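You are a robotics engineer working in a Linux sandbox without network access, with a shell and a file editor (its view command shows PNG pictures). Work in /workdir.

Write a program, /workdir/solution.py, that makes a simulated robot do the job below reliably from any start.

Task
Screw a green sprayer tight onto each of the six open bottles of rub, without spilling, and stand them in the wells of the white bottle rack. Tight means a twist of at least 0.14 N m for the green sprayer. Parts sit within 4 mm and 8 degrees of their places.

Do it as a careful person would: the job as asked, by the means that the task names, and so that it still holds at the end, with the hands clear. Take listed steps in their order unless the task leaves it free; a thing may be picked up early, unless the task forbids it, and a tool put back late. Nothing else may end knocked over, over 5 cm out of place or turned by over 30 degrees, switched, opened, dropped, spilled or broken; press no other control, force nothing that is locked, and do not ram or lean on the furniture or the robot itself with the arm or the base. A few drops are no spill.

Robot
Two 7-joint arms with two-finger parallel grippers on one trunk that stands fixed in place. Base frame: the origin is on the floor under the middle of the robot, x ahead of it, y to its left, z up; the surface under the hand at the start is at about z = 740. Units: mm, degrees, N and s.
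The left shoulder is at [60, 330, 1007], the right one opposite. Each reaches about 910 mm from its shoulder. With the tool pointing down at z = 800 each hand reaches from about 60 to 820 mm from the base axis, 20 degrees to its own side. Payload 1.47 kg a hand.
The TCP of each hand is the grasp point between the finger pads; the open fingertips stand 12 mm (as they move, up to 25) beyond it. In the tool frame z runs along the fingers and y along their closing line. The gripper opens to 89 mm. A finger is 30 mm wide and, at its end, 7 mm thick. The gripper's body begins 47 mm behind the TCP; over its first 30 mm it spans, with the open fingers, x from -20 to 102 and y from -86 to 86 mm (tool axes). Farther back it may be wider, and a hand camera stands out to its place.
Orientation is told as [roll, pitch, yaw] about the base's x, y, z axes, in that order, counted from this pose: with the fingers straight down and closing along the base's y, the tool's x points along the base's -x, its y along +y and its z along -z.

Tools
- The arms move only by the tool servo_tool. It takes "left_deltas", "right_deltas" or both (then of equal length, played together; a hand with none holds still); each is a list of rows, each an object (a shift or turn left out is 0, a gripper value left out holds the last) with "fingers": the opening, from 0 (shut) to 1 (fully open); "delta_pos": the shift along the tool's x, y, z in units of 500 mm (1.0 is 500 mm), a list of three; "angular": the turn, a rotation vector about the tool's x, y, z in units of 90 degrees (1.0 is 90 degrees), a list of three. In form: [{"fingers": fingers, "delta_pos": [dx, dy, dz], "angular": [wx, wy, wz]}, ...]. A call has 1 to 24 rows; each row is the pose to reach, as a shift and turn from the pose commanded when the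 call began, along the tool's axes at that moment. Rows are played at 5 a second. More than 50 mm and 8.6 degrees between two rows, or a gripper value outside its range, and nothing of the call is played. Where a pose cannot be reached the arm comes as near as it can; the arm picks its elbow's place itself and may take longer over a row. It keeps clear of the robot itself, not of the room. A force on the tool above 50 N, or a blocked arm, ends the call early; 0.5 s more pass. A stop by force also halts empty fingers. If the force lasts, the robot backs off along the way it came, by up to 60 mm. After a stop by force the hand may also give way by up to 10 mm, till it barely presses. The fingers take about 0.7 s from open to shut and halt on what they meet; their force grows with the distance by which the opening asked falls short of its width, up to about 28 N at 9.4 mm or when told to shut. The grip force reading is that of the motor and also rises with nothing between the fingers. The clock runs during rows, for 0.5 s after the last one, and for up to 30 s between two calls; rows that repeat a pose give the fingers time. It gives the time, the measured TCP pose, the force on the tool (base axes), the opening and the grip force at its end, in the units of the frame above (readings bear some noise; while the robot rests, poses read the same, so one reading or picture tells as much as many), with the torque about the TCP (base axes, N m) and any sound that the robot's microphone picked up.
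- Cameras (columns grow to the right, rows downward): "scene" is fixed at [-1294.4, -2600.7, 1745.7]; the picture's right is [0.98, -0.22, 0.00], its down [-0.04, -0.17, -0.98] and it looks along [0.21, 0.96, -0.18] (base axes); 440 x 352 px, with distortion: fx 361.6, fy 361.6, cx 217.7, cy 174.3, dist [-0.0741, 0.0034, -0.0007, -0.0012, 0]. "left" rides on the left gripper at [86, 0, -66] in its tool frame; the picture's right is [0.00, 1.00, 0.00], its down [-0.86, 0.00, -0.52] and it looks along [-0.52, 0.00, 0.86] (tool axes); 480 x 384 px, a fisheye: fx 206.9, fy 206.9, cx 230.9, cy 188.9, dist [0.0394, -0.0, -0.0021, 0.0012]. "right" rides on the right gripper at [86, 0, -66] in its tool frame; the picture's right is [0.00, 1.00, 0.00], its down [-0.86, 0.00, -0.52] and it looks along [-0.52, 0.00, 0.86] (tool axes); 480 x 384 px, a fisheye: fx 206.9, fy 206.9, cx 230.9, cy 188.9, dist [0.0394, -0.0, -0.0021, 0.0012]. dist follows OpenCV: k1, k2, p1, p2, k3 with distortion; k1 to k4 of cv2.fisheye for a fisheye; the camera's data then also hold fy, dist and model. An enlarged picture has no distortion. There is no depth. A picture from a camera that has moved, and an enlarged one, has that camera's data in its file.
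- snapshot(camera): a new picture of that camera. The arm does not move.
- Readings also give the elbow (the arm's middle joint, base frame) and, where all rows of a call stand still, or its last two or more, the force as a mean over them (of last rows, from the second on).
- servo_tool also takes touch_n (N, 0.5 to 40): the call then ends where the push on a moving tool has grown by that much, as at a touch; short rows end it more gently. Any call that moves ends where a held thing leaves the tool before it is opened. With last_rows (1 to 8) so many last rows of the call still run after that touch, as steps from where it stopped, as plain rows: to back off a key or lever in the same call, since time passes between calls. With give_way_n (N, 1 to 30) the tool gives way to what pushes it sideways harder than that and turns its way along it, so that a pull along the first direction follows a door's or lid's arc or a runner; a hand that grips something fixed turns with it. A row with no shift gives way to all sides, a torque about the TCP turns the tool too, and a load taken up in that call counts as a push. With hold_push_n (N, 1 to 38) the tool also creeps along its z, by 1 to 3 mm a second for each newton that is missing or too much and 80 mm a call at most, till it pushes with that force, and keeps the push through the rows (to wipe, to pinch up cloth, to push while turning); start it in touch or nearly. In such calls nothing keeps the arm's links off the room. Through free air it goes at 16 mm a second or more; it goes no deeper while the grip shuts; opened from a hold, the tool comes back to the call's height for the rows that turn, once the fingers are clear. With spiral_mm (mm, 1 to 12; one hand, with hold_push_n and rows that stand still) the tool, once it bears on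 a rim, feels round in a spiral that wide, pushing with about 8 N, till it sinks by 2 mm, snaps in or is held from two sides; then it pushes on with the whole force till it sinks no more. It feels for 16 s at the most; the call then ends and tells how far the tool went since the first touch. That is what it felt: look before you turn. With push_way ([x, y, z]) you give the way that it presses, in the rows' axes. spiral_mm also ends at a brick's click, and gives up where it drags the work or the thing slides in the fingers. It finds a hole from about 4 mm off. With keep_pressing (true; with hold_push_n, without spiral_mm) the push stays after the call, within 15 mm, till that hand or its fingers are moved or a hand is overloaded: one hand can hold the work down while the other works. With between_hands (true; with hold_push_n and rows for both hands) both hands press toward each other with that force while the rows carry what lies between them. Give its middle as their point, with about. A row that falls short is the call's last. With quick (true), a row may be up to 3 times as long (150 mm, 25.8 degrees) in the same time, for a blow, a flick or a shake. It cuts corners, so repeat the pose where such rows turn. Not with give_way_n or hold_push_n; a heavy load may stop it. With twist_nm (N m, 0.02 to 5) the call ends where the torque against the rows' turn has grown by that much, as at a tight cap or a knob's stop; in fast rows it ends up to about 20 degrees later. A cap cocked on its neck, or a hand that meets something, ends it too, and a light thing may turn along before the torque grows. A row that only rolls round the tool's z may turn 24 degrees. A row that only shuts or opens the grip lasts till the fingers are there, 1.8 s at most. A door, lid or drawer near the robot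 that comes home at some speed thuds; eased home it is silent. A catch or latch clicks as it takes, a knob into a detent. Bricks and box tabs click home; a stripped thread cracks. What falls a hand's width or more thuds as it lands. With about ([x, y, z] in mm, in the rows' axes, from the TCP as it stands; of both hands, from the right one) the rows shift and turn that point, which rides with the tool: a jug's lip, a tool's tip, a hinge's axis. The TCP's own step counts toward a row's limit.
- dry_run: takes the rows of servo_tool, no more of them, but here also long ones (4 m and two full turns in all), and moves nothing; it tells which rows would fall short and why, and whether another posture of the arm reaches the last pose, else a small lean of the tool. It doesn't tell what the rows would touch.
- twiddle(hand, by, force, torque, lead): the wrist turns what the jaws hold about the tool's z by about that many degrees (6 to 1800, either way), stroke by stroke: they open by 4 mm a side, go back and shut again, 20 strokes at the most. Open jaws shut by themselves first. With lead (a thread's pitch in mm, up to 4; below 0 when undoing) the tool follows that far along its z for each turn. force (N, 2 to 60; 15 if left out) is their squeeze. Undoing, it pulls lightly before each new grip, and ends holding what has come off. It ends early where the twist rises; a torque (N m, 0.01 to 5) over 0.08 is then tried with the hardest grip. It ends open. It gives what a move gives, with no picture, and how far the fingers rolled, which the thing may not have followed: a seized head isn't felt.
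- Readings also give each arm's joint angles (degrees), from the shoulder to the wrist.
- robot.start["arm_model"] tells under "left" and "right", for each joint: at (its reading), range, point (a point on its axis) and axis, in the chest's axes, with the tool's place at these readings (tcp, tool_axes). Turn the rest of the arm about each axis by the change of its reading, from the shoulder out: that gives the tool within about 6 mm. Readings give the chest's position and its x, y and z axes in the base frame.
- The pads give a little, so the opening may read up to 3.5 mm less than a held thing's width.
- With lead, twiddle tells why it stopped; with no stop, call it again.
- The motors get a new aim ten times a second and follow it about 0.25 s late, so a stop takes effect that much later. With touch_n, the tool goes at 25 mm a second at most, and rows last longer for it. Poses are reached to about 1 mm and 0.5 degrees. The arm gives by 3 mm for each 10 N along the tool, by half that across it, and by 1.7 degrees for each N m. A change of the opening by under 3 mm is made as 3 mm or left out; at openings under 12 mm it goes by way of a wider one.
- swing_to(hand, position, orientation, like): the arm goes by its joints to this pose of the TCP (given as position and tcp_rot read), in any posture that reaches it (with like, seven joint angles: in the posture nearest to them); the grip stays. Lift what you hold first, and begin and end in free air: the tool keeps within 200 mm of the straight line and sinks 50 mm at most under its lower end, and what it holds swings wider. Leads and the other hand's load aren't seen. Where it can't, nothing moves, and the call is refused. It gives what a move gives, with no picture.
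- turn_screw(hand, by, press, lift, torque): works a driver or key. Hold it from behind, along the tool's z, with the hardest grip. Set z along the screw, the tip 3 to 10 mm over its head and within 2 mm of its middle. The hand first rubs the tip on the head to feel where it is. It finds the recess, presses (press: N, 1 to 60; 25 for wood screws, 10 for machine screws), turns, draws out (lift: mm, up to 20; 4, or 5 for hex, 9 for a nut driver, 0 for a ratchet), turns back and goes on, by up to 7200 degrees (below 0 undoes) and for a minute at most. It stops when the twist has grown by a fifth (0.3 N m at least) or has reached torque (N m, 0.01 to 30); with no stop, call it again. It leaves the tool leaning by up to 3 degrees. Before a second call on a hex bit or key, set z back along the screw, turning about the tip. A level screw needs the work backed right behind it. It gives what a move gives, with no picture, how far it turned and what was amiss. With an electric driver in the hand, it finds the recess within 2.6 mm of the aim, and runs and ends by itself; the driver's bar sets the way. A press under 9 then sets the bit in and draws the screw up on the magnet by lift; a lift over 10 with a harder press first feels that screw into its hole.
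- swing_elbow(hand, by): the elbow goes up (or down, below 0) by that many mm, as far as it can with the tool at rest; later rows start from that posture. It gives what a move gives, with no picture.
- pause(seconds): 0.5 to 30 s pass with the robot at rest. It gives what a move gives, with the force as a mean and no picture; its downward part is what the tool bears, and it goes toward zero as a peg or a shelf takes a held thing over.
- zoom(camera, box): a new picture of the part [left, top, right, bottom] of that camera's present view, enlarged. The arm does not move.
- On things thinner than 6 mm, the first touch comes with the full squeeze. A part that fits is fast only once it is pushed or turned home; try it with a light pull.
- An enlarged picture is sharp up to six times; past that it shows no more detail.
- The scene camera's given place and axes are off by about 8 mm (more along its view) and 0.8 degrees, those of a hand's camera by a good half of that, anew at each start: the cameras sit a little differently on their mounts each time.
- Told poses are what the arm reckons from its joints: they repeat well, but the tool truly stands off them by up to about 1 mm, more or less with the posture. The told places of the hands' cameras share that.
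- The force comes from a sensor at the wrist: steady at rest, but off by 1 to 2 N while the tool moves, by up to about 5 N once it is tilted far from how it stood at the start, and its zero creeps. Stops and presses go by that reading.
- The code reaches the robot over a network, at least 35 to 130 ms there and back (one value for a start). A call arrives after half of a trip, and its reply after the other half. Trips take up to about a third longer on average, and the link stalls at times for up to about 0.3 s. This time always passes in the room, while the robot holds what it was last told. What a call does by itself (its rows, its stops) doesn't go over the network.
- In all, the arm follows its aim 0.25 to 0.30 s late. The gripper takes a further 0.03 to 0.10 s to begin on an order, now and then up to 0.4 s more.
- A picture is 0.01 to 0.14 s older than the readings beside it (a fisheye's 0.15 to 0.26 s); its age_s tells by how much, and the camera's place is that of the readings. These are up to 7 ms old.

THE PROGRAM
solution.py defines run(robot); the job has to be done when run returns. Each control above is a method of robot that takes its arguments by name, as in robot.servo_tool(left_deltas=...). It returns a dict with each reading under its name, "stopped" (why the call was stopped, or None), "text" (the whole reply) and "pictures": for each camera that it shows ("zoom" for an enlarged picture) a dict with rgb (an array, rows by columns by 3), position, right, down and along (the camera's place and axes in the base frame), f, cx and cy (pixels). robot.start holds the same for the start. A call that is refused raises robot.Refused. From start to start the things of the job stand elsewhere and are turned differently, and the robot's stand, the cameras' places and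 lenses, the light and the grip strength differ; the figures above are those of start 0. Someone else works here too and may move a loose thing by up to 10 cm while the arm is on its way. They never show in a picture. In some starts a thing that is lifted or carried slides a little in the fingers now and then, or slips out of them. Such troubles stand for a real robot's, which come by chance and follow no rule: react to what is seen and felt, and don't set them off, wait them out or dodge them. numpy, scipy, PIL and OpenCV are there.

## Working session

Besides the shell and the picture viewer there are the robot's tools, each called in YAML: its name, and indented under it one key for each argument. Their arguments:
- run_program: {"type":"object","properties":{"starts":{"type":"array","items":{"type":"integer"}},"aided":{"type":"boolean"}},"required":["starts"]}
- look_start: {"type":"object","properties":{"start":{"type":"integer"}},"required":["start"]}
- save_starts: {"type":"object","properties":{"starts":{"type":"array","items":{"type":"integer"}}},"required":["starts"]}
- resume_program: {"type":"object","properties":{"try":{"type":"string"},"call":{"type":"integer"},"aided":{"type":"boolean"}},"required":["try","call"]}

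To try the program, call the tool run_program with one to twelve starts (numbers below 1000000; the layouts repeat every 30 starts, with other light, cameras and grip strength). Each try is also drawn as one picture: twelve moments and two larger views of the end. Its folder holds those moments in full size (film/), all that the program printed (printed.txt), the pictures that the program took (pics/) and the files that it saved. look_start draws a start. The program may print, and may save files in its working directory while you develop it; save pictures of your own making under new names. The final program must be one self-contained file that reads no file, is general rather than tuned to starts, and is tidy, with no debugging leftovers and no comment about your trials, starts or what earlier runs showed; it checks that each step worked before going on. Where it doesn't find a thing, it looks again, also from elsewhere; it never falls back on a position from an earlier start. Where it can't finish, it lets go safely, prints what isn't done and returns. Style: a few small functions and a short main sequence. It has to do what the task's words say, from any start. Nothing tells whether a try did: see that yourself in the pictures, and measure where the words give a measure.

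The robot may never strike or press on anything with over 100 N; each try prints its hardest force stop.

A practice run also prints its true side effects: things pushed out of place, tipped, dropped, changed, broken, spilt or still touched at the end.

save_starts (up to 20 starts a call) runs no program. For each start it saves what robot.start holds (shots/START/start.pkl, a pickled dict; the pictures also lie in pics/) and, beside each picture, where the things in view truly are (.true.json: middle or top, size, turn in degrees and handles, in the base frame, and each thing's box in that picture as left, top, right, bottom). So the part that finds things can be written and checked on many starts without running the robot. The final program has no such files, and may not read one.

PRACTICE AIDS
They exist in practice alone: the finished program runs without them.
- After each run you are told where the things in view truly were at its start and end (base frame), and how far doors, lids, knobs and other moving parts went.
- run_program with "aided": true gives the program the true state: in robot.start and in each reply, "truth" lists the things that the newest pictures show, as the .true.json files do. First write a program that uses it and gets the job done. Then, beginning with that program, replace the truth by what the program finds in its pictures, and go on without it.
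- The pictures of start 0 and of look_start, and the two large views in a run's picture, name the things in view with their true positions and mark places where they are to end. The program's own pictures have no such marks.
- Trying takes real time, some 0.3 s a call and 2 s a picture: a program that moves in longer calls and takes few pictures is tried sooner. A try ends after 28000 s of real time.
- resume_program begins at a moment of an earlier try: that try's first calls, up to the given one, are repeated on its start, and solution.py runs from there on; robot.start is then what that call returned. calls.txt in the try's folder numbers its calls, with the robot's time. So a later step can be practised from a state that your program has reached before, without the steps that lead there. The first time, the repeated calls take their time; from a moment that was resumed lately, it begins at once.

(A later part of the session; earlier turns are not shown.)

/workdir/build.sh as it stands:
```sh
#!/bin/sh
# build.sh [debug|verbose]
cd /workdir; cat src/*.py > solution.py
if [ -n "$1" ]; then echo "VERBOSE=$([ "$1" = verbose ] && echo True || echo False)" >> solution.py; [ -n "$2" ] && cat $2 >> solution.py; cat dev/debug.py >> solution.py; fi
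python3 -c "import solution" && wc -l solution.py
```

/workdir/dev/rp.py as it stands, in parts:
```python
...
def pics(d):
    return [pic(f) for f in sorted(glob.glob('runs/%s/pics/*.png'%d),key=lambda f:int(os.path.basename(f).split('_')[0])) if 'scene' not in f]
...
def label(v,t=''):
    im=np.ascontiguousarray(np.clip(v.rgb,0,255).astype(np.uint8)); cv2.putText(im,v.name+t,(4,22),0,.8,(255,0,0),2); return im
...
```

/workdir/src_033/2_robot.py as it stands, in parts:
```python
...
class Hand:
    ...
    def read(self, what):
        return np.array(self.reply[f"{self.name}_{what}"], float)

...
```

```bash
cd /workdir && ./build.sh && diff runs/033_start144/solution.py solution.py; rm -rf src_035; cp -r src src_035; md5sum solution.py
```

```text
1056 solution.py
40a41
> TUBE_GRASPS = list(product((-26, -32, -38), (14,), (-30, -15, 0, 15, 30), (-12, 0, 12), (1, -1)))
570c571,573
<         blobs = np.array([ndimage.uniform_filter(self.vote(green, z), 7) for z in levels])
---
>         beside_rack = np.any(abs((AREA - self.rack) @ turn(UP, self.rack_yaw))[..., :2] > (78, 52), axis=-1)
>         blobs = np.array([ndimage.uniform_filter(self.vote(green, z), 7) * (beside_rack | (z > RACK_TOP))
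>                           for z in levels])
693,695c696,698
< def bites(p, r, end, axis):
<     """Whether the pads reach past the middle of a sprayer's green part."""
<     x, _, z = ((end + np.arange(1, 32)[:, None] * axis - p) @ r).T
---
> def bites(p, r, end, way):
>     """Whether the pads reach past the middle of the part that runs the given way from a sprayer's open end."""
>     x, _, z = ((end + np.arange(1, 32)[:, None] * way - p) @ r).T
705,707c708,710
<         p, r = grasp_pose(end, axis, *grasp)
<         if hand.spare_reach(p, r) > 0 and (grasp in BOTTLE_GRASPS or bites(p, r, end, axis)):
<             points = p + gripper_underside(grasp[1]) @ r.T
---
>         (p, r), (along, opening, pitch, roll, _) = grasp_pose(end, axis, *grasp), grasp
>         if hand.spare_reach(p, r) > 0 and bites(p, r, end, axis if along > -20 else -axis):
>             points = p + gripper_underside(opening) @ r.T
709d711
<             along, opening, pitch, roll, _ = grasp
725c727
<     """A start pose and a shift by which shut fingers, passing over the tube, push a collar into the open."""
---
>     """A start pose and a shift by which shut fingers push a collar into the open; empty if there is none."""
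735,736c737
<     check(pushes, "there is no room for the fingers beside a sprayer")
<     return max(pushes, key=lambda entry: entry[0])[1:]
---
>     return max(pushes, key=lambda entry: entry[0], default=())[1:]
759,760c760,761
<     if room < 0:
<         push(hand, *best_push(hand, near, heights, end, axis))
---
>     if room < 0 and scene.tries(guess) % 3 and (way := best_push(hand, near, heights, end, axis)):
>         push(hand, *way)
761a763,765
>     if room < 0 and not bottled:
>         grasp, room = best_grasp(hand, near, heights, end, axis, TUBE_GRASPS)
>     check(room >= 0, "there is no room for the fingers beside a sprayer")
772c776
<     check(hand.grip(0) > 13, "the fingers missed the sprayer")
---
>     check(hand.grip(0) > (1.5 if grasp in TUBE_GRASPS else 13), "the fingers missed the sprayer")
7d1b0fdc1422a5ee47953d6c02f6baf4  solution.py
```

run_program:
  starts: [150,151,152,153,154,155,156,157,158,159,160,161]

```text
start 150: the program ran to its end; ended at 1537 s after 1017 calls; force stops 0; side effects: none; picture: runs/035_start150/film.png
truly, at the start (base frame, mm): white bottle rack middle [519.0, 9.0, 750.0], turned 179.0 degrees; open bottle of rub middle [336.0, -173.0, 771.0], turned -36.0 degrees; open bottle of rub middle [396.0, -166.0, 771.0], turned 11.0 degrees; open bottle of rub middle [455.0, -159.0, 771.0], turned 58.0 degrees; open bottle of rub middle [329.0, -116.0, 771.0], turned 105.0 degrees; open bottle of rub middle [389.0, -109.0, 771.0], turned 152.0 degrees; open bottle of rub middle [448.0, -102.0, 771.0], turned -161.0 degrees; green sprayer middle [361.0, 208.0, 752.0], turned -143.0 degrees; green sprayer middle [415.0, 66.0, 752.0], turned 146.0 degrees; green sprayer middle [366.0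, 241.0, 752.0], turned -146.0 degrees; green sprayer middle [574.0, 218.0, 752.0], turned 92.0 degrees; green sprayer middle [332.0, 156.0, 752.0], turned -133.0 degrees; green sprayer middle [437.0, 168.0, 752.0], turned -62.0 degrees; pink sprayer holder middle [490.0, 255.0, 764.0], turned -99.0 degrees; small blue tray middle [392.0, -137.0, 747.0], turned -83.0 degrees; capping leaflet middle [748.0, 34.0, 873.0], turned -100.0 degrees
truly, at the end (base frame, mm): white bottle rack middle [519.0, 9.0, 750.0], turned 179.0 degrees; open bottle of rub middle [466.0, -17.0, 773.0], turned -165.0 degrees; open bottle of rub middle [467.0, 36.0, 773.0], turned -120.0 degrees; open bottle of rub middle [518.0, -17.0, 773.0], turned -64.0 degrees; open bottle of rub middle [519.0, 34.0, 773.0], turned -31.0 degrees; open bottle of rub middle [570.0, -19.0, 773.0], turned 24.0 degrees; open bottle of rub middle [572.0, 33.0, 773.0], turned 65.0 degrees; green sprayer middle [572.0, 33.0, 787.0], turned -116.0 degrees; green sprayer middle [570.0, -19.0, 787.0], turned -97.0 degrees; green sprayer middle [467.0, 36.0, 787.0], turned -148.0 degrees; green sprayer middle [466.0, -17.0, 787.0], turned -117.0 degrees; green sprayer middle [519.0, 34.0, 787.0], turned -99.0 degrees; green sprayer middle [518.0, -17.0, 787.0], turned -106.0 degrees; pink sprayer holder middle [490.0, 255.0, 764.0], turned -99.0 degrees; drip pan middle [539.0, 535.0, 750.0], turned -90.0 degrees; small blue tray middle [393.0, -136.0, 747.0], turned -83.0 degrees
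Done: six bottles stand in the rack with their sprayers tight.

start 151: the program ran to its end; ended at 1497 s after 971 calls; force stops 0; side effects: none; picture: runs/035_start151/film.png
truly, at the start (base frame, mm): white bottle rack middle [474.0, 54.0, 750.0], turned 1.0 degrees; open bottle of rub middle [533.0, -238.0, 771.0], turned -44.0 degrees; open bottle of rub middle [593.0, -239.0, 771.0], turned 3.0 degrees; open bottle of rub middle [653.0, -240.0, 771.0], turned 50.0 degrees; open bottle of rub middle [535.0, -180.0, 771.0], turned 97.0 degrees; open bottle of rub middle [595.0, -181.0, 771.0], turned 144.0 degrees; open bottle of rub middle [655.0, -182.0, 771.0], turned -169.0 degrees; green sprayer middle [752.0, 61.0, 752.0], turned 96.0 degrees; green sprayer middle [625.0, 7.0, 752.0], turned -100.0 degrees; green sprayer middle [534.0, 291.0, 752.0], turned -11.0 degrees; green sprayer middle [698.0, 65.0, 752.0], turned -59.0 degrees; green sprayer middle [525.0, 212.0, 752.0], turned -140.0 degrees; green sprayer middle [573.0, -66.0, 752.0], turned -135.0 degrees; pink sprayer holder middle [655.0, 195.0, 764.0], turned -90.0 degrees; small blue tray middle [594.0, -210.0, 747.0], turned -91.0 degrees
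truly, at the end (base frame, mm): white bottle rack middle [474.0, 55.0, 750.0], turned 1.0 degrees; open bottle of rub middle [474.0, 82.0, 773.0], turned -169.0 degrees; open bottle of rub middle [422.0, 80.0, 773.0], turned -122.0 degrees; open bottle of rub middle [423.0, 28.0, 773.0], turned -69.0 degrees; open bottle of rub middle [526.0, 82.0, 773.0], turned -35.0 degrees; open bottle of rub middle [527.0, 30.0, 773.0], turned 16.0 degrees; open bottle of rub middle [474.0, 29.0, 773.0], turned 65.0 degrees; green sprayer middle [422.0, 80.0, 787.0], turned -153.0 degrees; green sprayer middle [527.0, 30.0, 787.0], turned -115.0 degrees; green sprayer middle [526.0, 82.0, 787.0], turned -119.0 degrees; green sprayer middle [474.0, 29.0, 787.0], turned -115.0 degrees; green sprayer middle [474.0, 82.0, 787.0], turned -105.0 degrees; green sprayer middle [423.0, 28.0, 787.0], turned -121.0 degrees; small blue tray middle [594.0, -210.0, 747.0], turned -91.0 degrees
Looking again, because the left hand's swing_to was refused: it found no way there; nothing moved.
Done: six bottles stand in the rack with their sprayers tight.

start 152: the program ran to its end; ended at 1646 s after 1020 calls; force stops 0; side effects: none; picture: runs/035_start152/film.png
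truly, at the start (base frame, mm): white bottle rack middle [515.0, -28.0, 750.0], turned 17.0 degrees; open bottle of rub middle [466.0, -296.0, 771.0], turned -38.0 degrees; open bottle of rub middle [526.0, -291.0, 771.0], turned 9.0 degrees; open bottle of rub middle [585.0, -286.0, 771.0], turned 56.0 degrees; open bottle of rub middle [461.0, -238.0, 771.0], turned 103.0 degrees; open bottle of rub middle [521.0, -233.0, 771.0], turned 150.0 degrees; open bottle of rub middle [581.0, -228.0, 771.0], turned -163.0 degrees; green sprayer middle [563.0, 161.0, 752.0], turned -91.0 degrees; green sprayer middle [671.0, 272.0, 752.0], turned 130.0 degrees; green sprayer middle [532.0, 250.0, 752.0], turned -126.0 degrees; green sprayer middle [688.0, 25.0, 752.0], turned -65.0 degrees; green sprayer middle [493.0, 105.0, 752.0], turned -152.0 degrees; green sprayer middle [595.0, -176.0, 752.0], turned 86.0 degrees; small blue tray middle [523.0, -262.0, 747.0], turned -85.0 degrees; pink sprayer holder middle [651.0, 151.0, 764.0], turned -94.0 degrees
truly, at the end (base frame, mm): white bottle rack middle [515.0, -28.0, 750.0], turned 17.0 degrees; open bottle of rub middle [524.0, -53.0, 773.0], turned -142.0 degrees; open bottle of rub middle [459.0, -18.0, 773.0], turned -93.0 degrees; open bottle of rub middle [474.0, -69.0, 773.0], turned -47.0 degrees; open bottle of rub middle [558.0, 12.0, 773.0], turned -12.0 degrees; open bottle of rub middle [573.0, -37.0, 773.0], turned 40.0 degrees; open bottle of rub middle [508.0, -3.0, 773.0], turned 163.0 degrees; green sprayer middle [558.0, 12.0, 787.0], turned -99.0 degrees; green sprayer middle [474.0, -69.0, 787.0], turned -99.0 degrees; green sprayer middle [508.0, -3.0, 787.0], turned -4.0 degrees; green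 sprayer middle [459.0, -18.0, 787.0], turned 175.0 degrees; green sprayer middle [524.0, -53.0, 787.0], turned -112.0 degrees; green sprayer middle [573.0, -37.0, 787.0], turned -123.0 degrees; small blue tray middle [524.0, -262.0, 747.0], turned -85.0 degrees
Looking again, because the right hand was stopped on its way: stopped in row 6 (right hand): the held thing left the tool; the commanded pose is now the measured one.
Done: six bottles stand in the rack with their sprayers tight.

start 153: the program ran to its end; ended at 2253 s after 1412 calls; force stops 0; side effects: none; picture: runs/035_start153/film.png
truly, at the start (base frame, mm): white bottle rack middle [530.0, 43.0, 750.0], turned -89.0 degrees; open bottle of rub middle [441.0, -167.0, 771.0], turned -46.0 degrees; open bottle of rub middle [501.0, -170.0, 771.0], turned 1.0 degrees; open bottle of rub middle [561.0, -173.0, 771.0], turned 48.0 degrees; open bottle of rub middle [444.0, -109.0, 771.0], turned 95.0 degrees; open bottle of rub middle [504.0, -112.0, 771.0], turned 142.0 degrees; open bottle of rub middle [564.0, -115.0, 771.0], turned -171.0 degrees; green sprayer middle [472.0, 274.0, 752.0], turned 102.0 degrees; green sprayer middle [423.0, 139.0, 752.0], turned 163.0 degrees; green sprayer middle [434.0, 2.0, 752.0], turned 51.0 degrees; green sprayer middle [663.0, 329.0, 752.0], turned 74.0 degrees; green sprayer middle [564.0, 362.0, 752.0], turned -139.0 degrees; green sprayer middle [646.0, 48.0, 752.0], turned 31.0 degrees; pink sprayer holder middle [555.0, 245.0, 764.0], turned -90.0 degrees; small blue tray middle [502.0, -141.0, 747.0], turned -93.0 degrees; capping leaflet middle [784.0, 24.0, 873.0], turned -82.0 degrees
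truly, at the end (base frame, mm): white bottle rack middle [530.0, 43.0, 750.0], turned -89.0 degrees; open bottle of rub middle [502.0, 94.0, 773.0], turned -21.0 degrees; open bottle of rub middle [504.0, 42.0, 773.0], turned -119.0 degrees; open bottle of rub middle [565.0, -132.0, 760.0], turned -127.0 degrees; open bottle of rub middle [554.0, 96.0, 773.0], turned -37.0 degrees; open bottle of rub middle [556.0, 44.0, 773.0], turned 14.0 degrees; open bottle of rub middle [557.0, -9.0, 773.0], turned 66.0 degrees; green sprayer middle [554.0, 96.0, 787.0], turned -47.0 degrees; green sprayer middle [504.0, 42.0, 787.0], turned -126.0 degrees; green sprayer middle [556.0, 44.0, 787.0], turned -111.0 degrees; green sprayer middle [557.0, -9.0, 787.0], turned -109.0 degrees; green sprayer middle [566.0, -117.0, 760.0], turned 179.0 degrees; green sprayer middle [502.0, 94.0, 787.0], turned -1.0 degrees; pink sprayer holder middle [555.0, 245.0, 764.0], turned -90.0 degrees; drip pan middle [589.0, 535.0, 750.0], turned -90.0 degrees; small blue tray middle [503.0, -140.0, 747.0], turned -93.0 degrees
Looking again, because the held part does not get past the rim.
Looking again, because the right hand was stopped on its way: stopped in row 5 (right hand): the held thing left the tool; the commanded pose is now the measured one.
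Looking again, because the fingers met something beside the sprayer.
Looking again, because there is no room for the fingers beside a sprayer.
Looking again, because there is no room for the fingers beside a sprayer.
Looking again, because there is no room for the fingers beside a sprayer.
Looking again, because there is no room for the fingers beside a sprayer.
Looking again, because there is no room for the fingers beside a sprayer.
Looking again, because there is no room for the fingers beside a sprayer.
Looking again, because there is no room for the fingers beside a sprayer.
Looking again, because there is no room for the fingers beside a sprayer.
Looking again, because there is no room for the fingers beside a sprayer.
Looking again, because the fingers missed the sprayer.
Looking again, because there is no room for the fingers beside a sprayer.
Not done: 1 of the six bottles are not capped and in the rack.

start 154: the program ran to its end; ended at 1461 s after 973 calls; force stops 0; side effects: none; picture: runs/035_start154/film.png
truly, at the start (base frame, mm): white bottle rack middle [517.0, 54.0, 750.0], turned -93.0 degrees; open bottle of rub middle [453.0, -173.0, 771.0], turned -42.0 degrees; open bottle of rub middle [513.0, -172.0, 771.0], turned 5.0 degrees; open bottle of rub middle [573.0, -171.0, 771.0], turned 52.0 degrees; open bottle of rub middle [452.0, -115.0, 771.0], turned 99.0 degrees; open bottle of rub middle [512.0, -114.0, 771.0], turned 146.0 degrees; open bottle of rub middle [572.0, -113.0, 771.0], turned -167.0 degrees; green sprayer middle [413.0, 230.0, 752.0], turned -23.0 degrees; green sprayer middle [384.0, 102.0, 752.0], turned 71.0 degrees; green sprayer middle [587.0, 63.0, 758.0], turned 6.0 degrees;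 green sprayer middle [457.0, 268.0, 752.0], turned 90.0 degrees; green sprayer middle [418.0, 267.0, 752.0], turned 145.0 degrees; green sprayer middle [377.0, 25.0, 752.0], turned 167.0 degrees; pink sprayer holder middle [555.0, 245.0, 764.0], turned -90.0 degrees; small blue tray middle [512.0, -143.0, 747.0], turned -89.0 degrees; capping leaflet middle [786.0, 31.0, 873.0], turned -87.0 degrees
truly, at the end (base frame, mm): white bottle rack middle [517.0, 54.0, 750.0], turned -93.0 degrees; open bottle of rub middle [540.0, 2.0, 773.0], turned -157.0 degrees; open bottle of rub middle [491.0, 56.0, 773.0], turned -112.0 degrees; open bottle of rub middle [489.0, 4.0, 773.0], turned -64.0 degrees; open bottle of rub middle [545.0, 106.0, 773.0], turned -35.0 degrees; open bottle of rub middle [543.0, 54.0, 773.0], turned 16.0 degrees; open bottle of rub middle [494.0, 108.0, 773.0], turned 71.0 degrees; green sprayer middle [489.0, 4.0, 787.0], turned -118.0 degrees; green sprayer middle [543.0, 54.0, 787.0], turned -145.0 degrees; green sprayer middle [494.0, 108.0, 787.0], turned -75.0 degrees; green sprayer middle [545.0, 106.0, 787.0], turned -135.0 degrees; green sprayer middle [491.0, 56.0, 787.0], turned -127.0 degrees; green sprayer middle [540.0, 2.0, 787.0], turned -119.0 degrees; pink sprayer holder middle [555.0, 245.0, 764.0], turned -90.0 degrees; drip pan middle [589.0, 535.0, 750.0], turned -90.0 degrees; small blue tray middle [513.0, -142.0, 747.0], turned -89.0 degrees
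Done: six bottles stand in the rack with their sprayers tight.

start 155: the program ran to its end; ended at 1370 s after 916 calls; force stops 0; side effects: none; picture: runs/035_start155/film.png
truly, at the start (base frame, mm): white bottle rack middle [377.0, 107.0, 750.0], turned -179.0 degrees; open bottle of rub middle [447.0, -143.0, 771.0], turned -35.0 degrees; open bottle of rub middle [507.0, -135.0, 771.0], turned 12.0 degrees; open bottle of rub middle [566.0, -127.0, 771.0], turned 59.0 degrees; open bottle of rub middle [439.0, -86.0, 771.0], turned 106.0 degrees; open bottle of rub middle [499.0, -77.0, 771.0], turned 153.0 degrees; open bottle of rub middle [558.0, -69.0, 771.0], turned -160.0 degrees; green sprayer middle [639.0, 67.0, 752.0], turned -67.0 degrees; green sprayer middle [642.0, 419.0, 752.0], turned -153.0 degrees; green sprayer middle [410.0, 205.0, 752.0], turned -65.0 degrees; green sprayer middle [534.0, 14.0, 752.0], turned -172.0 degrees; green sprayer middle [513.0, 443.0, 752.0], turned -164.0 degrees; green sprayer middle [482.0, 279.0, 752.0], turned 41.0 degrees; pink sprayer holder middle [568.0, 303.0, 764.0], turned -91.0 degrees; small blue tray middle [503.0, -106.0, 747.0], turned -82.0 degrees
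truly, at the end (base frame, mm): white bottle rack middle [378.0, 108.0, 750.0], turned -178.0 degrees; open bottle of rub middle [379.0, 83.0, 773.0], turned -168.0 degrees; open bottle of rub middle [328.0, 81.0, 773.0], turned -74.0 degrees; open bottle of rub middle [378.0, 135.0, 773.0], turned -33.0 degrees; open bottle of rub middle [430.0, 136.0, 773.0], turned 11.0 degrees; open bottle of rub middle [431.0, 84.0, 773.0], turned 59.0 degrees; green sprayer middle [431.0, 84.0, 787.0], turned -130.0 degrees; green sprayer middle [379.0, 83.0, 787.0], turned -106.0 degrees; green sprayer middle [430.0, 136.0, 787.0], turned -110.0 degrees; green sprayer middle [378.0, 135.0, 787.0], turned -131.0 degrees; green sprayer middle [328.0, 81.0, 787.0], turned -110.0 degrees; pink sprayer holder middle [568.0, 303.0, 764.0], turned -91.0 degrees; drip pan middle [589.0, 585.0, 750.0], turned -90.0 degrees; small blue tray middle [503.0, -106.0, 747.0], turned -82.0 degrees
Done: six bottles stand in the rack with their sprayers tight.

start 156: the program ran to its end; ended at 1430 s after 966 calls; force stops 0; side effects: none; picture: runs/035_start156/film.png
truly, at the start (base frame, mm): white bottle rack middle [394.0, 158.0, 750.0], turned -86.0 degrees; open bottle of rub middle [463.0, -149.0, 771.0], turned -39.0 degrees; open bottle of rub middle [523.0, -145.0, 771.0], turned 8.0 degrees; open bottle of rub middle [582.0, -140.0, 771.0], turned 55.0 degrees; open bottle of rub middle [459.0, -91.0, 771.0], turned 102.0 degrees; open bottle of rub middle [518.0, -87.0, 771.0], turned 149.0 degrees; open bottle of rub middle [578.0, -83.0, 771.0], turned -164.0 degrees; green sprayer middle [627.0, 54.0, 752.0], turned 121.0 degrees; green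 sprayer middle [358.0, 24.0, 752.0], turned -143.0 degrees; green sprayer middle [400.0, 6.0, 752.0], turned -95.0 degrees; green sprayer middle [445.0, 295.0, 752.0], turned 162.0 degrees; green sprayer middle [537.0, -21.0, 752.0], turned 18.0 degrees; green sprayer middle [483.0, 363.0, 752.0], turned 20.0 degrees; small blue tray middle [520.0, -116.0, 747.0], turned -86.0 degrees; pink sprayer holder middle [555.0, 245.0, 764.0], turned -90.0 degrees; teal face cloth middle [708.0, -425.0, 765.0], its own corners [[811.0, -408.0, 747.0], [719.0, -492.0, 743.0], [741.0, -503.0, 744.0], [753.0, -346.0, 747.0]], 23% lying open
truly, at the end (base frame, mm): white bottle rack middle [394.0, 158.0, 750.0], turned -86.0 degrees; open bottle of rub middle [367.0, 157.0, 773.0], turned -176.0 degrees; open bottle of rub middle [423.0, 108.0, 773.0], turned -121.0 degrees; open bottle of rub middle [371.0, 105.0, 773.0], turned -74.0 degrees; open bottle of rub middle [364.0, 208.0, 773.0], turned -38.0 degrees; open bottle of rub middle [417.0, 212.0, 773.0], turned 10.0 degrees; open bottle of rub middle [420.0, 159.0, 773.0], turned 64.0 degrees; green sprayer middle [417.0, 212.0, 787.0], turned -130.0 degrees; green sprayer middle [423.0, 108.0, 787.0], turned -109.0 degrees; green sprayer middle [364.0, 208.0, 787.0], turned -101.0 degrees; green sprayer middle [420.0, 159.0, 787.0], turned -132.0 degrees; green sprayer middle [367.0, 157.0, 787.0], turned -101.0 degrees; green sprayer middle [371.0, 105.0, 787.0], turned -134.0 degrees; pink sprayer holder middle [555.0, 245.0, 764.0], turned -90.0 degrees; drip pan middle [589.0, 535.0, 750.0], turned -90.0 degrees; small blue tray middle [520.0, -115.0, 747.0], turned -86.0 degrees
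Looking again, because the right hand was stopped on its way: stopped in row 6 (right hand): the held thing left the tool; the commanded pose is now the measured one.
Done: six bottles stand in the rack with their sprayers tight.

start 157: the program ran to its end; ended at 1382 s after 915 calls; force stops 0; side effects: none; picture: runs/035_start157/film.png
truly, at the start (base frame, mm): white bottle rack middle [486.0, 11.0, 750.0], turned -86.0 degrees; open bottle of rub middle [397.0, -213.0, 771.0], turned -35.0 degrees; open bottle of rub middle [456.0, -205.0, 771.0], turned 12.0 degrees; open bottle of rub middle [515.0, -196.0, 771.0], turned 59.0 degrees; open bottle of rub middle [388.0, -156.0, 771.0], turned 106.0 degrees; open bottle of rub middle [447.0, -147.0, 771.0], turned 153.0 degrees; open bottle of rub middle [507.0, -139.0, 771.0], turned -160.0 degrees; green sprayer middle [387.0, 54.0, 752.0], turned 17.0 degrees; green sprayer middle [354.0, -33.0, 752.0], turned 146.0 degrees; green sprayer middle [608.0, 307.0, 752.0], turned -153.0 degrees; green sprayer middle [320.0, 62.0, 752.0], turned 169.0 degrees; green sprayer middle [375.0, 177.0, 752.0], turned -59.0 degrees; green sprayer middle [293.0, -78.0, 752.0], turned -147.0 degrees; pink sprayer holder middle [505.0, 195.0, 764.0], turned -90.0 degrees; small blue tray middle [452.0, -176.0, 747.0], turned -82.0 degrees; capping leaflet middle [681.0, -15.0, 873.0], turned -91.0 degrees
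truly, at the end (base frame, mm): white bottle rack middle [486.0, 11.0, 750.0], turned -86.0 degrees; open bottle of rub middle [461.0, 10.0, 773.0], turned -146.0 degrees; open bottle of rub middle [516.0, -38.0, 773.0], turned -105.0 degrees; open bottle of rub middle [464.0, -41.0, 773.0], turned -49.0 degrees; open bottle of rub middle [512.0, 12.0, 773.0], turned -18.0 degrees; open bottle of rub middle [509.0, 65.0, 773.0], turned 31.0 degrees; open bottle of rub middle [458.0, 61.0, 773.0], turned 83.0 degrees; green sprayer middle [516.0, -38.0, 787.0], turned 4.0 degrees; green sprayer middle [461.0, 10.0, 787.0], turned -113.0 degrees; green sprayer middle [512.0, 12.0, 787.0], turned -104.0 degrees; green sprayer middle [458.0, 61.0, 787.0], turned -96.0 degrees; green sprayer middle [509.0, 65.0, 787.0], turned -98.0 degrees; green sprayer middle [464.0, -41.0, 787.0], turned -95.0 degrees; drip pan middle [539.0, 485.0, 750.0], turned -90.0 degrees; pink sprayer holder middle [505.0, 195.0, 764.0], turned -90.0 degrees; small blue tray middle [452.0, -175.0, 747.0], turned -82.0 degrees
Done: six bottles stand in the rack with their sprayers tight.

start 158: the program ran to its end; ended at 1367 s after 918 calls; force stops 0; side effects: none; picture: runs/035_start158/film.png
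truly, at the start (base frame, mm): white bottle rack middle [351.0, 145.0, 750.0], turned -126.0 degrees; open bottle of rub middle [321.0, -233.0, 771.0], turned -22.0 degrees; open bottle of rub middle [377.0, -212.0, 771.0], turned 25.0 degrees; open bottle of rub middle [433.0, -191.0, 771.0], turned 72.0 degrees; open bottle of rub middle [300.0, -179.0, 771.0], turned 119.0 degrees; open bottle of rub middle [356.0, -158.0, 771.0], turned 166.0 degrees; open bottle of rub middle [412.0, -137.0, 771.0], turned -147.0 degrees; green sprayer middle [530.0, 53.0, 752.0], turned -173.0 degrees; green sprayer middle [432.0, 309.0, 752.0], turned 105.0 degrees; green sprayer middle [552.0, -27.0, 752.0], turned -126.0 degrees; green sprayer middle [466.0, 55.0, 752.0], turned -10.0 degrees; green sprayer middle [398.0, -11.0, 752.0], turned -69.0 degrees; green sprayer middle [586.0, -95.0, 752.0], turned 62.0 degrees; pink sprayer holder middle [505.0, 195.0, 764.0], turned -90.0 degrees; small blue tray middle [366.0, -185.0, 747.0], turned -69.0 degrees; teal face cloth middle [658.0, -475.0, 765.0], its own corners [[761.0, -458.0, 747.0], [669.0, -541.0, 743.0], [691.0, -553.0, 744.0], [704.0, -396.0, 747.0]], 23% lying open
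truly, at the end (base frame, mm): white bottle rack middle [351.0, 145.0, 750.0], turned -126.0 degrees; open bottle of rub middle [342.0, 88.0, 773.0], turned -141.0 degrees; open bottle of rub middle [373.0, 130.0, 773.0], turned -16.0 degrees; open bottle of rub middle [403.0, 171.0, 773.0], turned 33.0 degrees; open bottle of rub middle [361.0, 203.0, 773.0], turned 82.0 degrees; green sprayer middle [373.0, 130.0, 787.0], turned -116.0 degrees; green sprayer middle [342.0, 88.0, 787.0], turned -126.0 degrees; green sprayer middle [403.0, 171.0, 787.0], turned -129.0 degrees; small blue tray middle [368.0, -184.0, 747.0], turned -70.0 degrees; drip pan middle [539.0, 485.0, 750.0], turned -90.0 degrees; pink sprayer holder middle [505.0, 195.0, 764.0], turned -90.0 degrees; teal face cloth middle [658.0, -475.0, 765.0], its own corners [[761.0, -458.0, 747.0], [669.0, -541.0, 743.0], [691.0, -553.0, 744.0], [704.0, -396.0, 747.0]], 23% lying open; steel ram middle [660.0, 435.0, 755.0], turned -90.0 degrees; perforated cylinder middle [660.0, 525.0, 770.0], turned -90.0 degrees; blue crossbeam middle [485.0, 700.0, 749.0], turned -90.0 degrees
Done: six bottles stand in the rack with their sprayers tight.

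start 159: the program ran to its end; ended at 1495 s after 970 calls; force stops 0; side effects: none; picture: runs/035_start159/film.png
truly, at the start (base frame, mm): white bottle rack middle [585.0, 94.0, 750.0], turned -79.0 degrees; open bottle of rub middle [500.0, -137.0, 771.0], turned -35.0 degrees; open bottle of rub middle [560.0, -128.0, 771.0], turned 12.0 degrees; open bottle of rub middle [619.0, -120.0, 771.0], turned 59.0 degrees; open bottle of rub middle [492.0, -80.0, 771.0], turned 106.0 degrees; open bottle of rub middle [551.0, -71.0, 771.0], turned 153.0 degrees; open bottle of rub middle [611.0, -62.0, 771.0], turned -160.0 degrees; green sprayer middle [704.0, 409.0, 752.0], turned -165.0 degrees; green sprayer middle [459.0, 195.0, 752.0], turned 168.0 degrees; green sprayer middle [523.0, 418.0, 752.0], turned 137.0 degrees; green sprayer middle [558.0, 249.0, 752.0], turned -133.0 degrees; green sprayer middle [679.0, 130.0, 752.0], turned -153.0 degrees; green sprayer middle [405.0, 78.0, 752.0], turned 105.0 degrees; small blue tray middle [555.0, -100.0, 747.0], turned -82.0 degrees; pink sprayer holder middle [618.0, 281.0, 764.0], turned -82.0 degrees
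truly, at the end (base frame, mm): white bottle rack middle [585.0, 93.0, 750.0], turned -79.0 degrees; open bottle of rub middle [550.0, 139.0, 773.0], turned -166.0 degrees; open bottle of rub middle [559.0, 88.0, 773.0], turned -120.0 degrees; open bottle of rub middle [569.0, 37.0, 773.0], turned -68.0 degrees; open bottle of rub middle [601.0, 149.0, 773.0], turned -35.0 degrees; open bottle of rub middle [610.0, 97.0, 773.0], turned 18.0 degrees; open bottle of rub middle [621.0, 47.0, 773.0], turned 69.0 degrees; green sprayer middle [601.0, 149.0, 787.0], turned -121.0 degrees; green sprayer middle [569.0, 37.0, 787.0], turned -142.0 degrees; green sprayer middle [559.0, 88.0, 787.0], turned -177.0 degrees; green sprayer middle [610.0, 97.0, 787.0], turned -134.0 degrees; green sprayer middle [550.0, 139.0, 787.0], turned -94.0 degrees; green sprayer middle [621.0, 47.0, 787.0], turned -131.0 degrees; pink sprayer holder middle [618.0, 281.0, 764.0], turned -82.0 degrees
Done: six bottles stand in the rack with their sprayers tight.

start 160: the program ran to its end; ended at 1396 s after 927 calls; force stops 0; side effects: none; picture: runs/035_start160/film.png
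truly, at the start (base frame, mm): white bottle rack middle [421.0, 142.0, 750.0], turned -21.0 degrees; open bottle of rub middle [401.0, -55.0, 771.0], turned -52.0 degrees; open bottle of rub middle [461.0, -64.0, 771.0], turned -5.0 degrees; open bottle of rub middle [520.0, -74.0, 771.0], turned 42.0 degrees; open bottle of rub middle [410.0, 2.0, 771.0], turned 89.0 degrees; open bottle of rub middle [470.0, -7.0, 771.0], turned 136.0 degrees; open bottle of rub middle [529.0, -16.0, 771.0], turned -177.0 degrees; green sprayer middle [456.0, 304.0, 752.0], turned 79.0 degrees; green sprayer middle [637.0, 126.0, 752.0], turned 1.0 degrees; green sprayer middle [574.0, 139.0, 752.0], turned 84.0 degrees; green sprayer middle [708.0, 472.0, 752.0], turned -63.0 degrees; green sprayer middle [538.0, 91.0, 752.0], turned 102.0 degrees; green sprayer middle [585.0, 480.0, 752.0], turned -131.0 degrees; pink sprayer holder middle [605.0, 345.0, 764.0], turned -90.0 degrees; small blue tray middle [465.0, -36.0, 747.0], turned -99.0 degrees; capping leaflet middle [810.0, 198.0, 873.0], turned -96.0 degrees
truly, at the end (base frame, mm): white bottle rack middle [421.0, 142.0, 750.0], turned -21.0 degrees; open bottle of rub middle [363.0, 137.0, 773.0], turned 165.0 degrees; open bottle of rub middle [460.0, 100.0, 773.0], turned -148.0 degrees; open bottle of rub middle [411.0, 118.0, 773.0], turned -97.0 degrees; open bottle of rub middle [381.0, 185.0, 773.0], turned -61.0 degrees; open bottle of rub middle [478.0, 149.0, 773.0], turned -12.0 degrees; open bottle of rub middle [429.0, 167.0, 773.0], turned 42.0 degrees; green sprayer middle [478.0, 149.0, 787.0], turned -127.0 degrees; green sprayer middle [363.0, 137.0, 787.0], turned -103.0 degrees; green sprayer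 middle [460.0, 100.0, 787.0], turned -122.0 degrees; green sprayer middle [429.0, 167.0, 787.0], turned -144.0 degrees; green sprayer middle [411.0, 118.0, 787.0], turned -140.0 degrees; green sprayer middle [381.0, 185.0, 787.0], turned -151.0 degrees; pink sprayer holder middle [605.0, 345.0, 764.0], turned -90.0 degrees
Done: six bottles stand in the rack with their sprayers tight.

start 161: the program ran to its end; ended at 1617 s after 1055 calls; force stops 0; side effects: none; picture: runs/035_start161/film.png
truly, at the start (base frame, mm): white bottle rack middle [491.0, -12.0, 750.0], turned -98.0 degrees; open bottle of rub middle [360.0, -230.0, 771.0], turned -41.0 degrees; open bottle of rub middle [420.0, -227.0, 771.0], turned 6.0 degrees; open bottle of rub middle [480.0, -225.0, 771.0], turned 53.0 degrees; open bottle of rub middle [358.0, -172.0, 771.0], turned 100.0 degrees; open bottle of rub middle [418.0, -169.0, 771.0], turned 147.0 degrees; open bottle of rub middle [478.0, -167.0, 771.0], turned -166.0 degrees; green sprayer middle [623.0, 278.0, 752.0], turned 168.0 degrees; green sprayer middle [308.0, 0.0, 752.0], turned 98.0 degrees; green sprayer middle [319.0, 122.0, 752.0], turned -79.0 degrees; green sprayer middle [551.0, 172.0, 752.0], turned -174.0 degrees; green sprayer middle [371.0, -44.0, 752.0], turned -167.0 degrees; green sprayer middle [316.0, 35.0, 752.0], turned 148.0 degrees; pink sprayer holder middle [473.0, 188.0, 764.0], turned -87.0 degrees; capping leaflet middle [686.0, 3.0, 873.0], turned -87.0 degrees; small blue tray middle [419.0, -198.0, 747.0], turned -88.0 degrees
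truly, at the end (base frame, mm): white bottle rack middle [490.0, -12.0, 750.0], turned -98.0 degrees; open bottle of rub middle [464.0, -9.0, 773.0], turned -159.0 degrees; open bottle of rub middle [509.0, -67.0, 773.0], turned -105.0 degrees; open bottle of rub middle [456.0, -60.0, 773.0], turned -56.0 degrees; open bottle of rub middle [515.0, -16.0, 773.0], turned -28.0 degrees; open bottle of rub middle [522.0, 36.0, 773.0], turned 23.0 degrees; open bottle of rub middle [472.0, 43.0, 773.0], turned 77.0 degrees; green sprayer middle [464.0, -9.0, 787.0], turned -38.0 degrees; green sprayer middle [509.0, -67.0, 787.0], turned -92.0 degrees; green sprayer middle [522.0, 36.0, 787.0], turned -96.0 degrees; green sprayer middle [456.0, -60.0, 787.0], turned -98.0 degrees; green sprayer middle [515.0, -16.0, 787.0], turned -123.0 degrees; green sprayer middle [472.0, 43.0, 787.0], turned -143.0 degrees; pink sprayer holder middle [473.0, 188.0, 764.0], turned -87.0 degrees; small blue tray middle [419.0, -197.0, 747.0], turned -88.0 degrees; drip pan middle [539.0, 485.0, 750.0], turned -90.0 degrees
Looking again, because the fingers missed the sprayer.
Done: six bottles stand in the rack with their sprayers tight.
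```

```bash
cd /workdir; cat dev/ends.py; python3 dev/ends.py 035
```

```text
exec(open('dev/off.py').read())
import json,os,re
def pic(f):
    j=json.load(open(f[:-4]+'.json')); j['rgb']=cv2.imread(f)[...,::-1]
    return View(j,np.zeros(6))
ims=[]
for d in sorted(glob.glob('runs/%s_*'%sys.argv[1])):
    fs=sorted([f for f in glob.glob(d+'/pics/*.png') if re.search('_(left|right).png',f)],key=lambda f:int(os.path.basename(f).split('_')[0]))[-8:]
    vs=[pic(f) for f in fs]; sc=Scene()
    try: sc.update(vs)
    except Failed as e: print(d,e); continue
    v=min([v for v in vs if v.pixels(sc.rack)[1]<200],key=lambda v:abs(apart(v.place,sc.rack)-110))
    im=v.sample(v.rgb,grid(sc.rack-115,sc.rack+115,.7)[::-1,::-1]+775*UP); im=np.ascontiguousarray(np.nan_to_num(im).astype(np.uint8))
    cv2.putText(im,d[-3:],(4,18),0,.6,(255,0,0),2); ims.append(im)
    print(d,len(sc.free_wells),len(sc.bottles),len(sc.lying),[round(float(apart(sc.wells,p).min()),1) for p in sc.upright])
tile(ims,4)
runs/035_start150 the rack is not in view
runs/035_start151 0 0 1 [2.8, 4.0, 2.8, 4.0, 4.5, 4.0]
runs/035_start152 0 0 0 [5.5, 3.9, 3.4, 4.8, 5.6, 3.7]
runs/035_start153 1 0 1 [0.0, 2.8, 2.0, 2.0, 2.8]
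runs/035_start154 the rack is not in view
runs/035_start155 0 0 0 [1.0, 0.6, 1.4, 0.9, 3.0, 2.7]
runs/035_start156 0 0 1 [2.7, 1.5, 3.3, 3.3, 3.9, 4.8]
runs/035_start157 0 0 4 [7.5, 9.4, 6.6, 4.8, 11.3, 8.6]
runs/035_start158 0 0 2 [3.2, 4.1, 0.9, 2.0, 1.6, 1.4]
runs/035_start159 0 0 1 [1.7, 2.1, 1.6, 1.3, 2.6, 3.3]
runs/035_start160 0 0 0 [6.3, 5.9, 4.7, 7.9, 5.0, 5.2]
runs/035_start161 0 0 0 [0.7, 2.0, 3.5, 2.1, 1.9, 2.5]
```

View /workdir/pics/m.png

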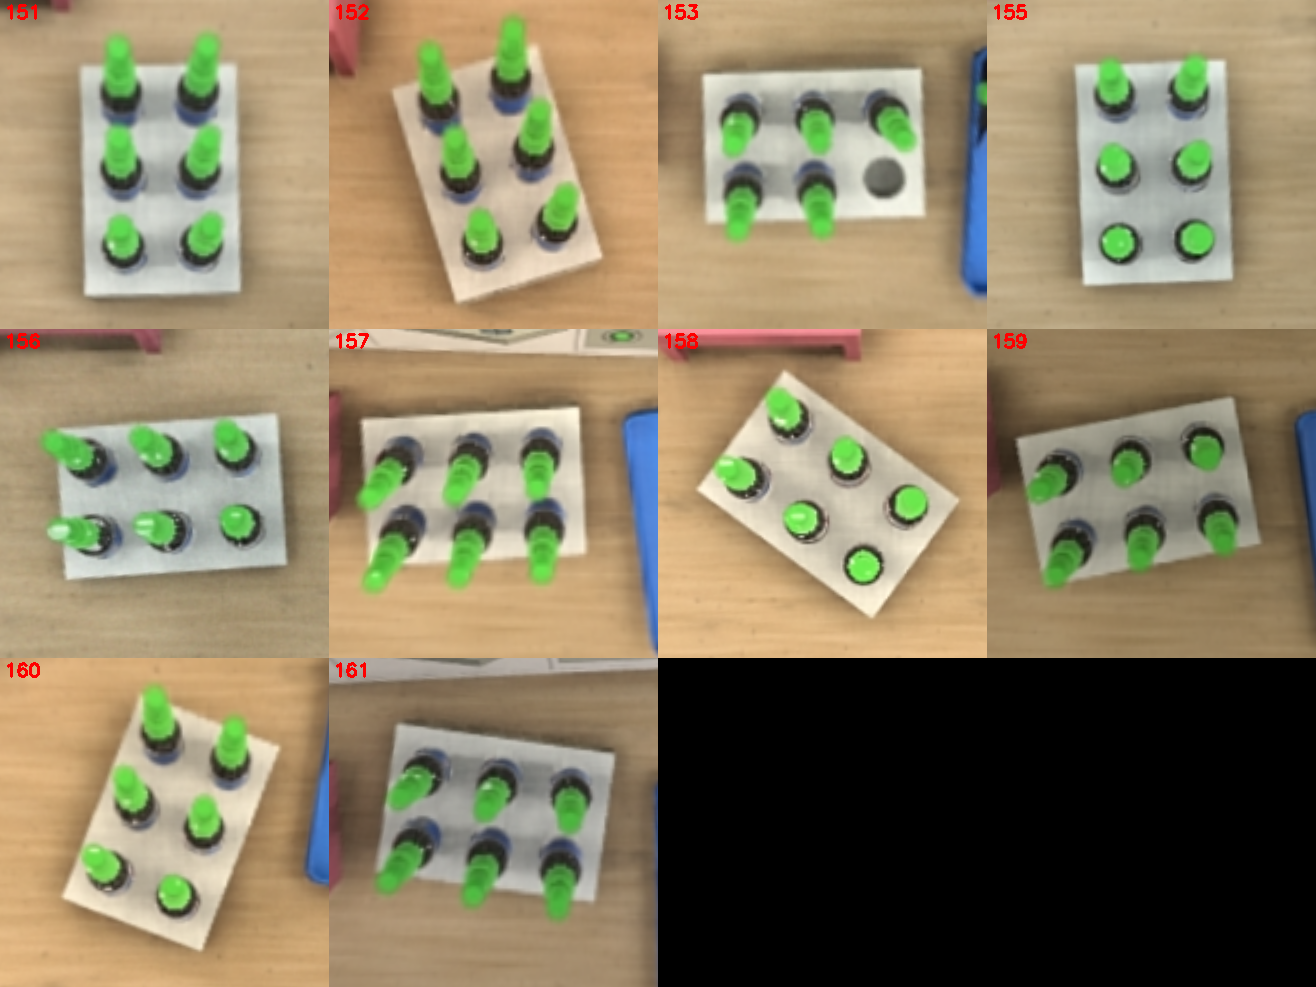

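```bash
cd /workdir && python3 - <<'E'
exec(open('dev/rp.py').read())
P=pics('035_start153')
seq=''.join('W' if v.bend is not None else 'z' for v in P)
i=0; out=[]
import itertools
for k,g in itertools.groupby(P,key=lambda v:v.bend is not None):
    g=list(g); print('survey' if k else 'zooms',len(g),g[0].n,g[-1].n,end=' | ')
E
```

```text
survey 12 0 42 | zooms 49 51 443 | survey 8 519 542 | zooms 42 550 987 | survey 8 1004 1027 | zooms 2 1033 1038 | survey 8 1051 1074 | zooms 1 1080 1080 | survey 8 1088 1111 | zooms 1 1115 1115 | survey 8 1123 1147 | zooms 1 1152 1152 | survey 8 1160 1183 | zooms 1 1188 1188 | survey 8 1196 1219 | zooms 1 1224 1224 | survey 8 1232 1256 | zooms 1 1260 1260 | survey 8 1268 1291 | zooms 1 1296 1296 | survey 8 1304 1328 | zooms 1 1332 1332 | survey 8 1340 1363 | zooms 1 1368 1368 | survey 8 1377 1400 | zooms 2 1404 1409 | survey 8 1421 1445 | zooms 1 1450 1450 | survey 8 1458 1481 | 
```

```bash
cd /workdir && python3 - <<'E'
exec(open('dev/rp.py').read())
P=pics('035_start153')
Z=[v for v in P if v.bend is None]
a=[v for v in Z if v.n<=443][-3:]+[v for v in Z if 543<v.n][:3]+[v for v in Z if v.n in (987,1033,1038,1080,1404,1409)]
for v in a: print(v.name,v.told_place.round(1))
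ims=[cv2.resize(label(v),(360,360)) for v in a]
cv2.imwrite('pics/m.png',np.vstack([np.hstack(ims[i:i+4]) for i in range(0,len(ims),4)])[...,::-1])
E
```

```text
437_zoom [ 441.3 -163.6 1005.9]
441_zoom [ 353.  -178.7  954.6]
443_zoom [ 352.9 -178.7  954.6]
550_zoom [ 325.8  -11.4 1067.3]
558_zoom [ 398.7  150.7 1105.7]
561_zoom [ 281.9   34.  1105.6]
987_zoom [ 443.3 -176.2  917.1]
1033_zoom [ 564.7 -101.8 1041.2]
1038_zoom [ 527.4 -227.5  915.6]
1080_zoom [ 568.5 -100.5 1041.6]
1404_zoom [ 567.2 -101.6 1040.4]
1409_zoom [ 558.4 -218.1  858.4]
```

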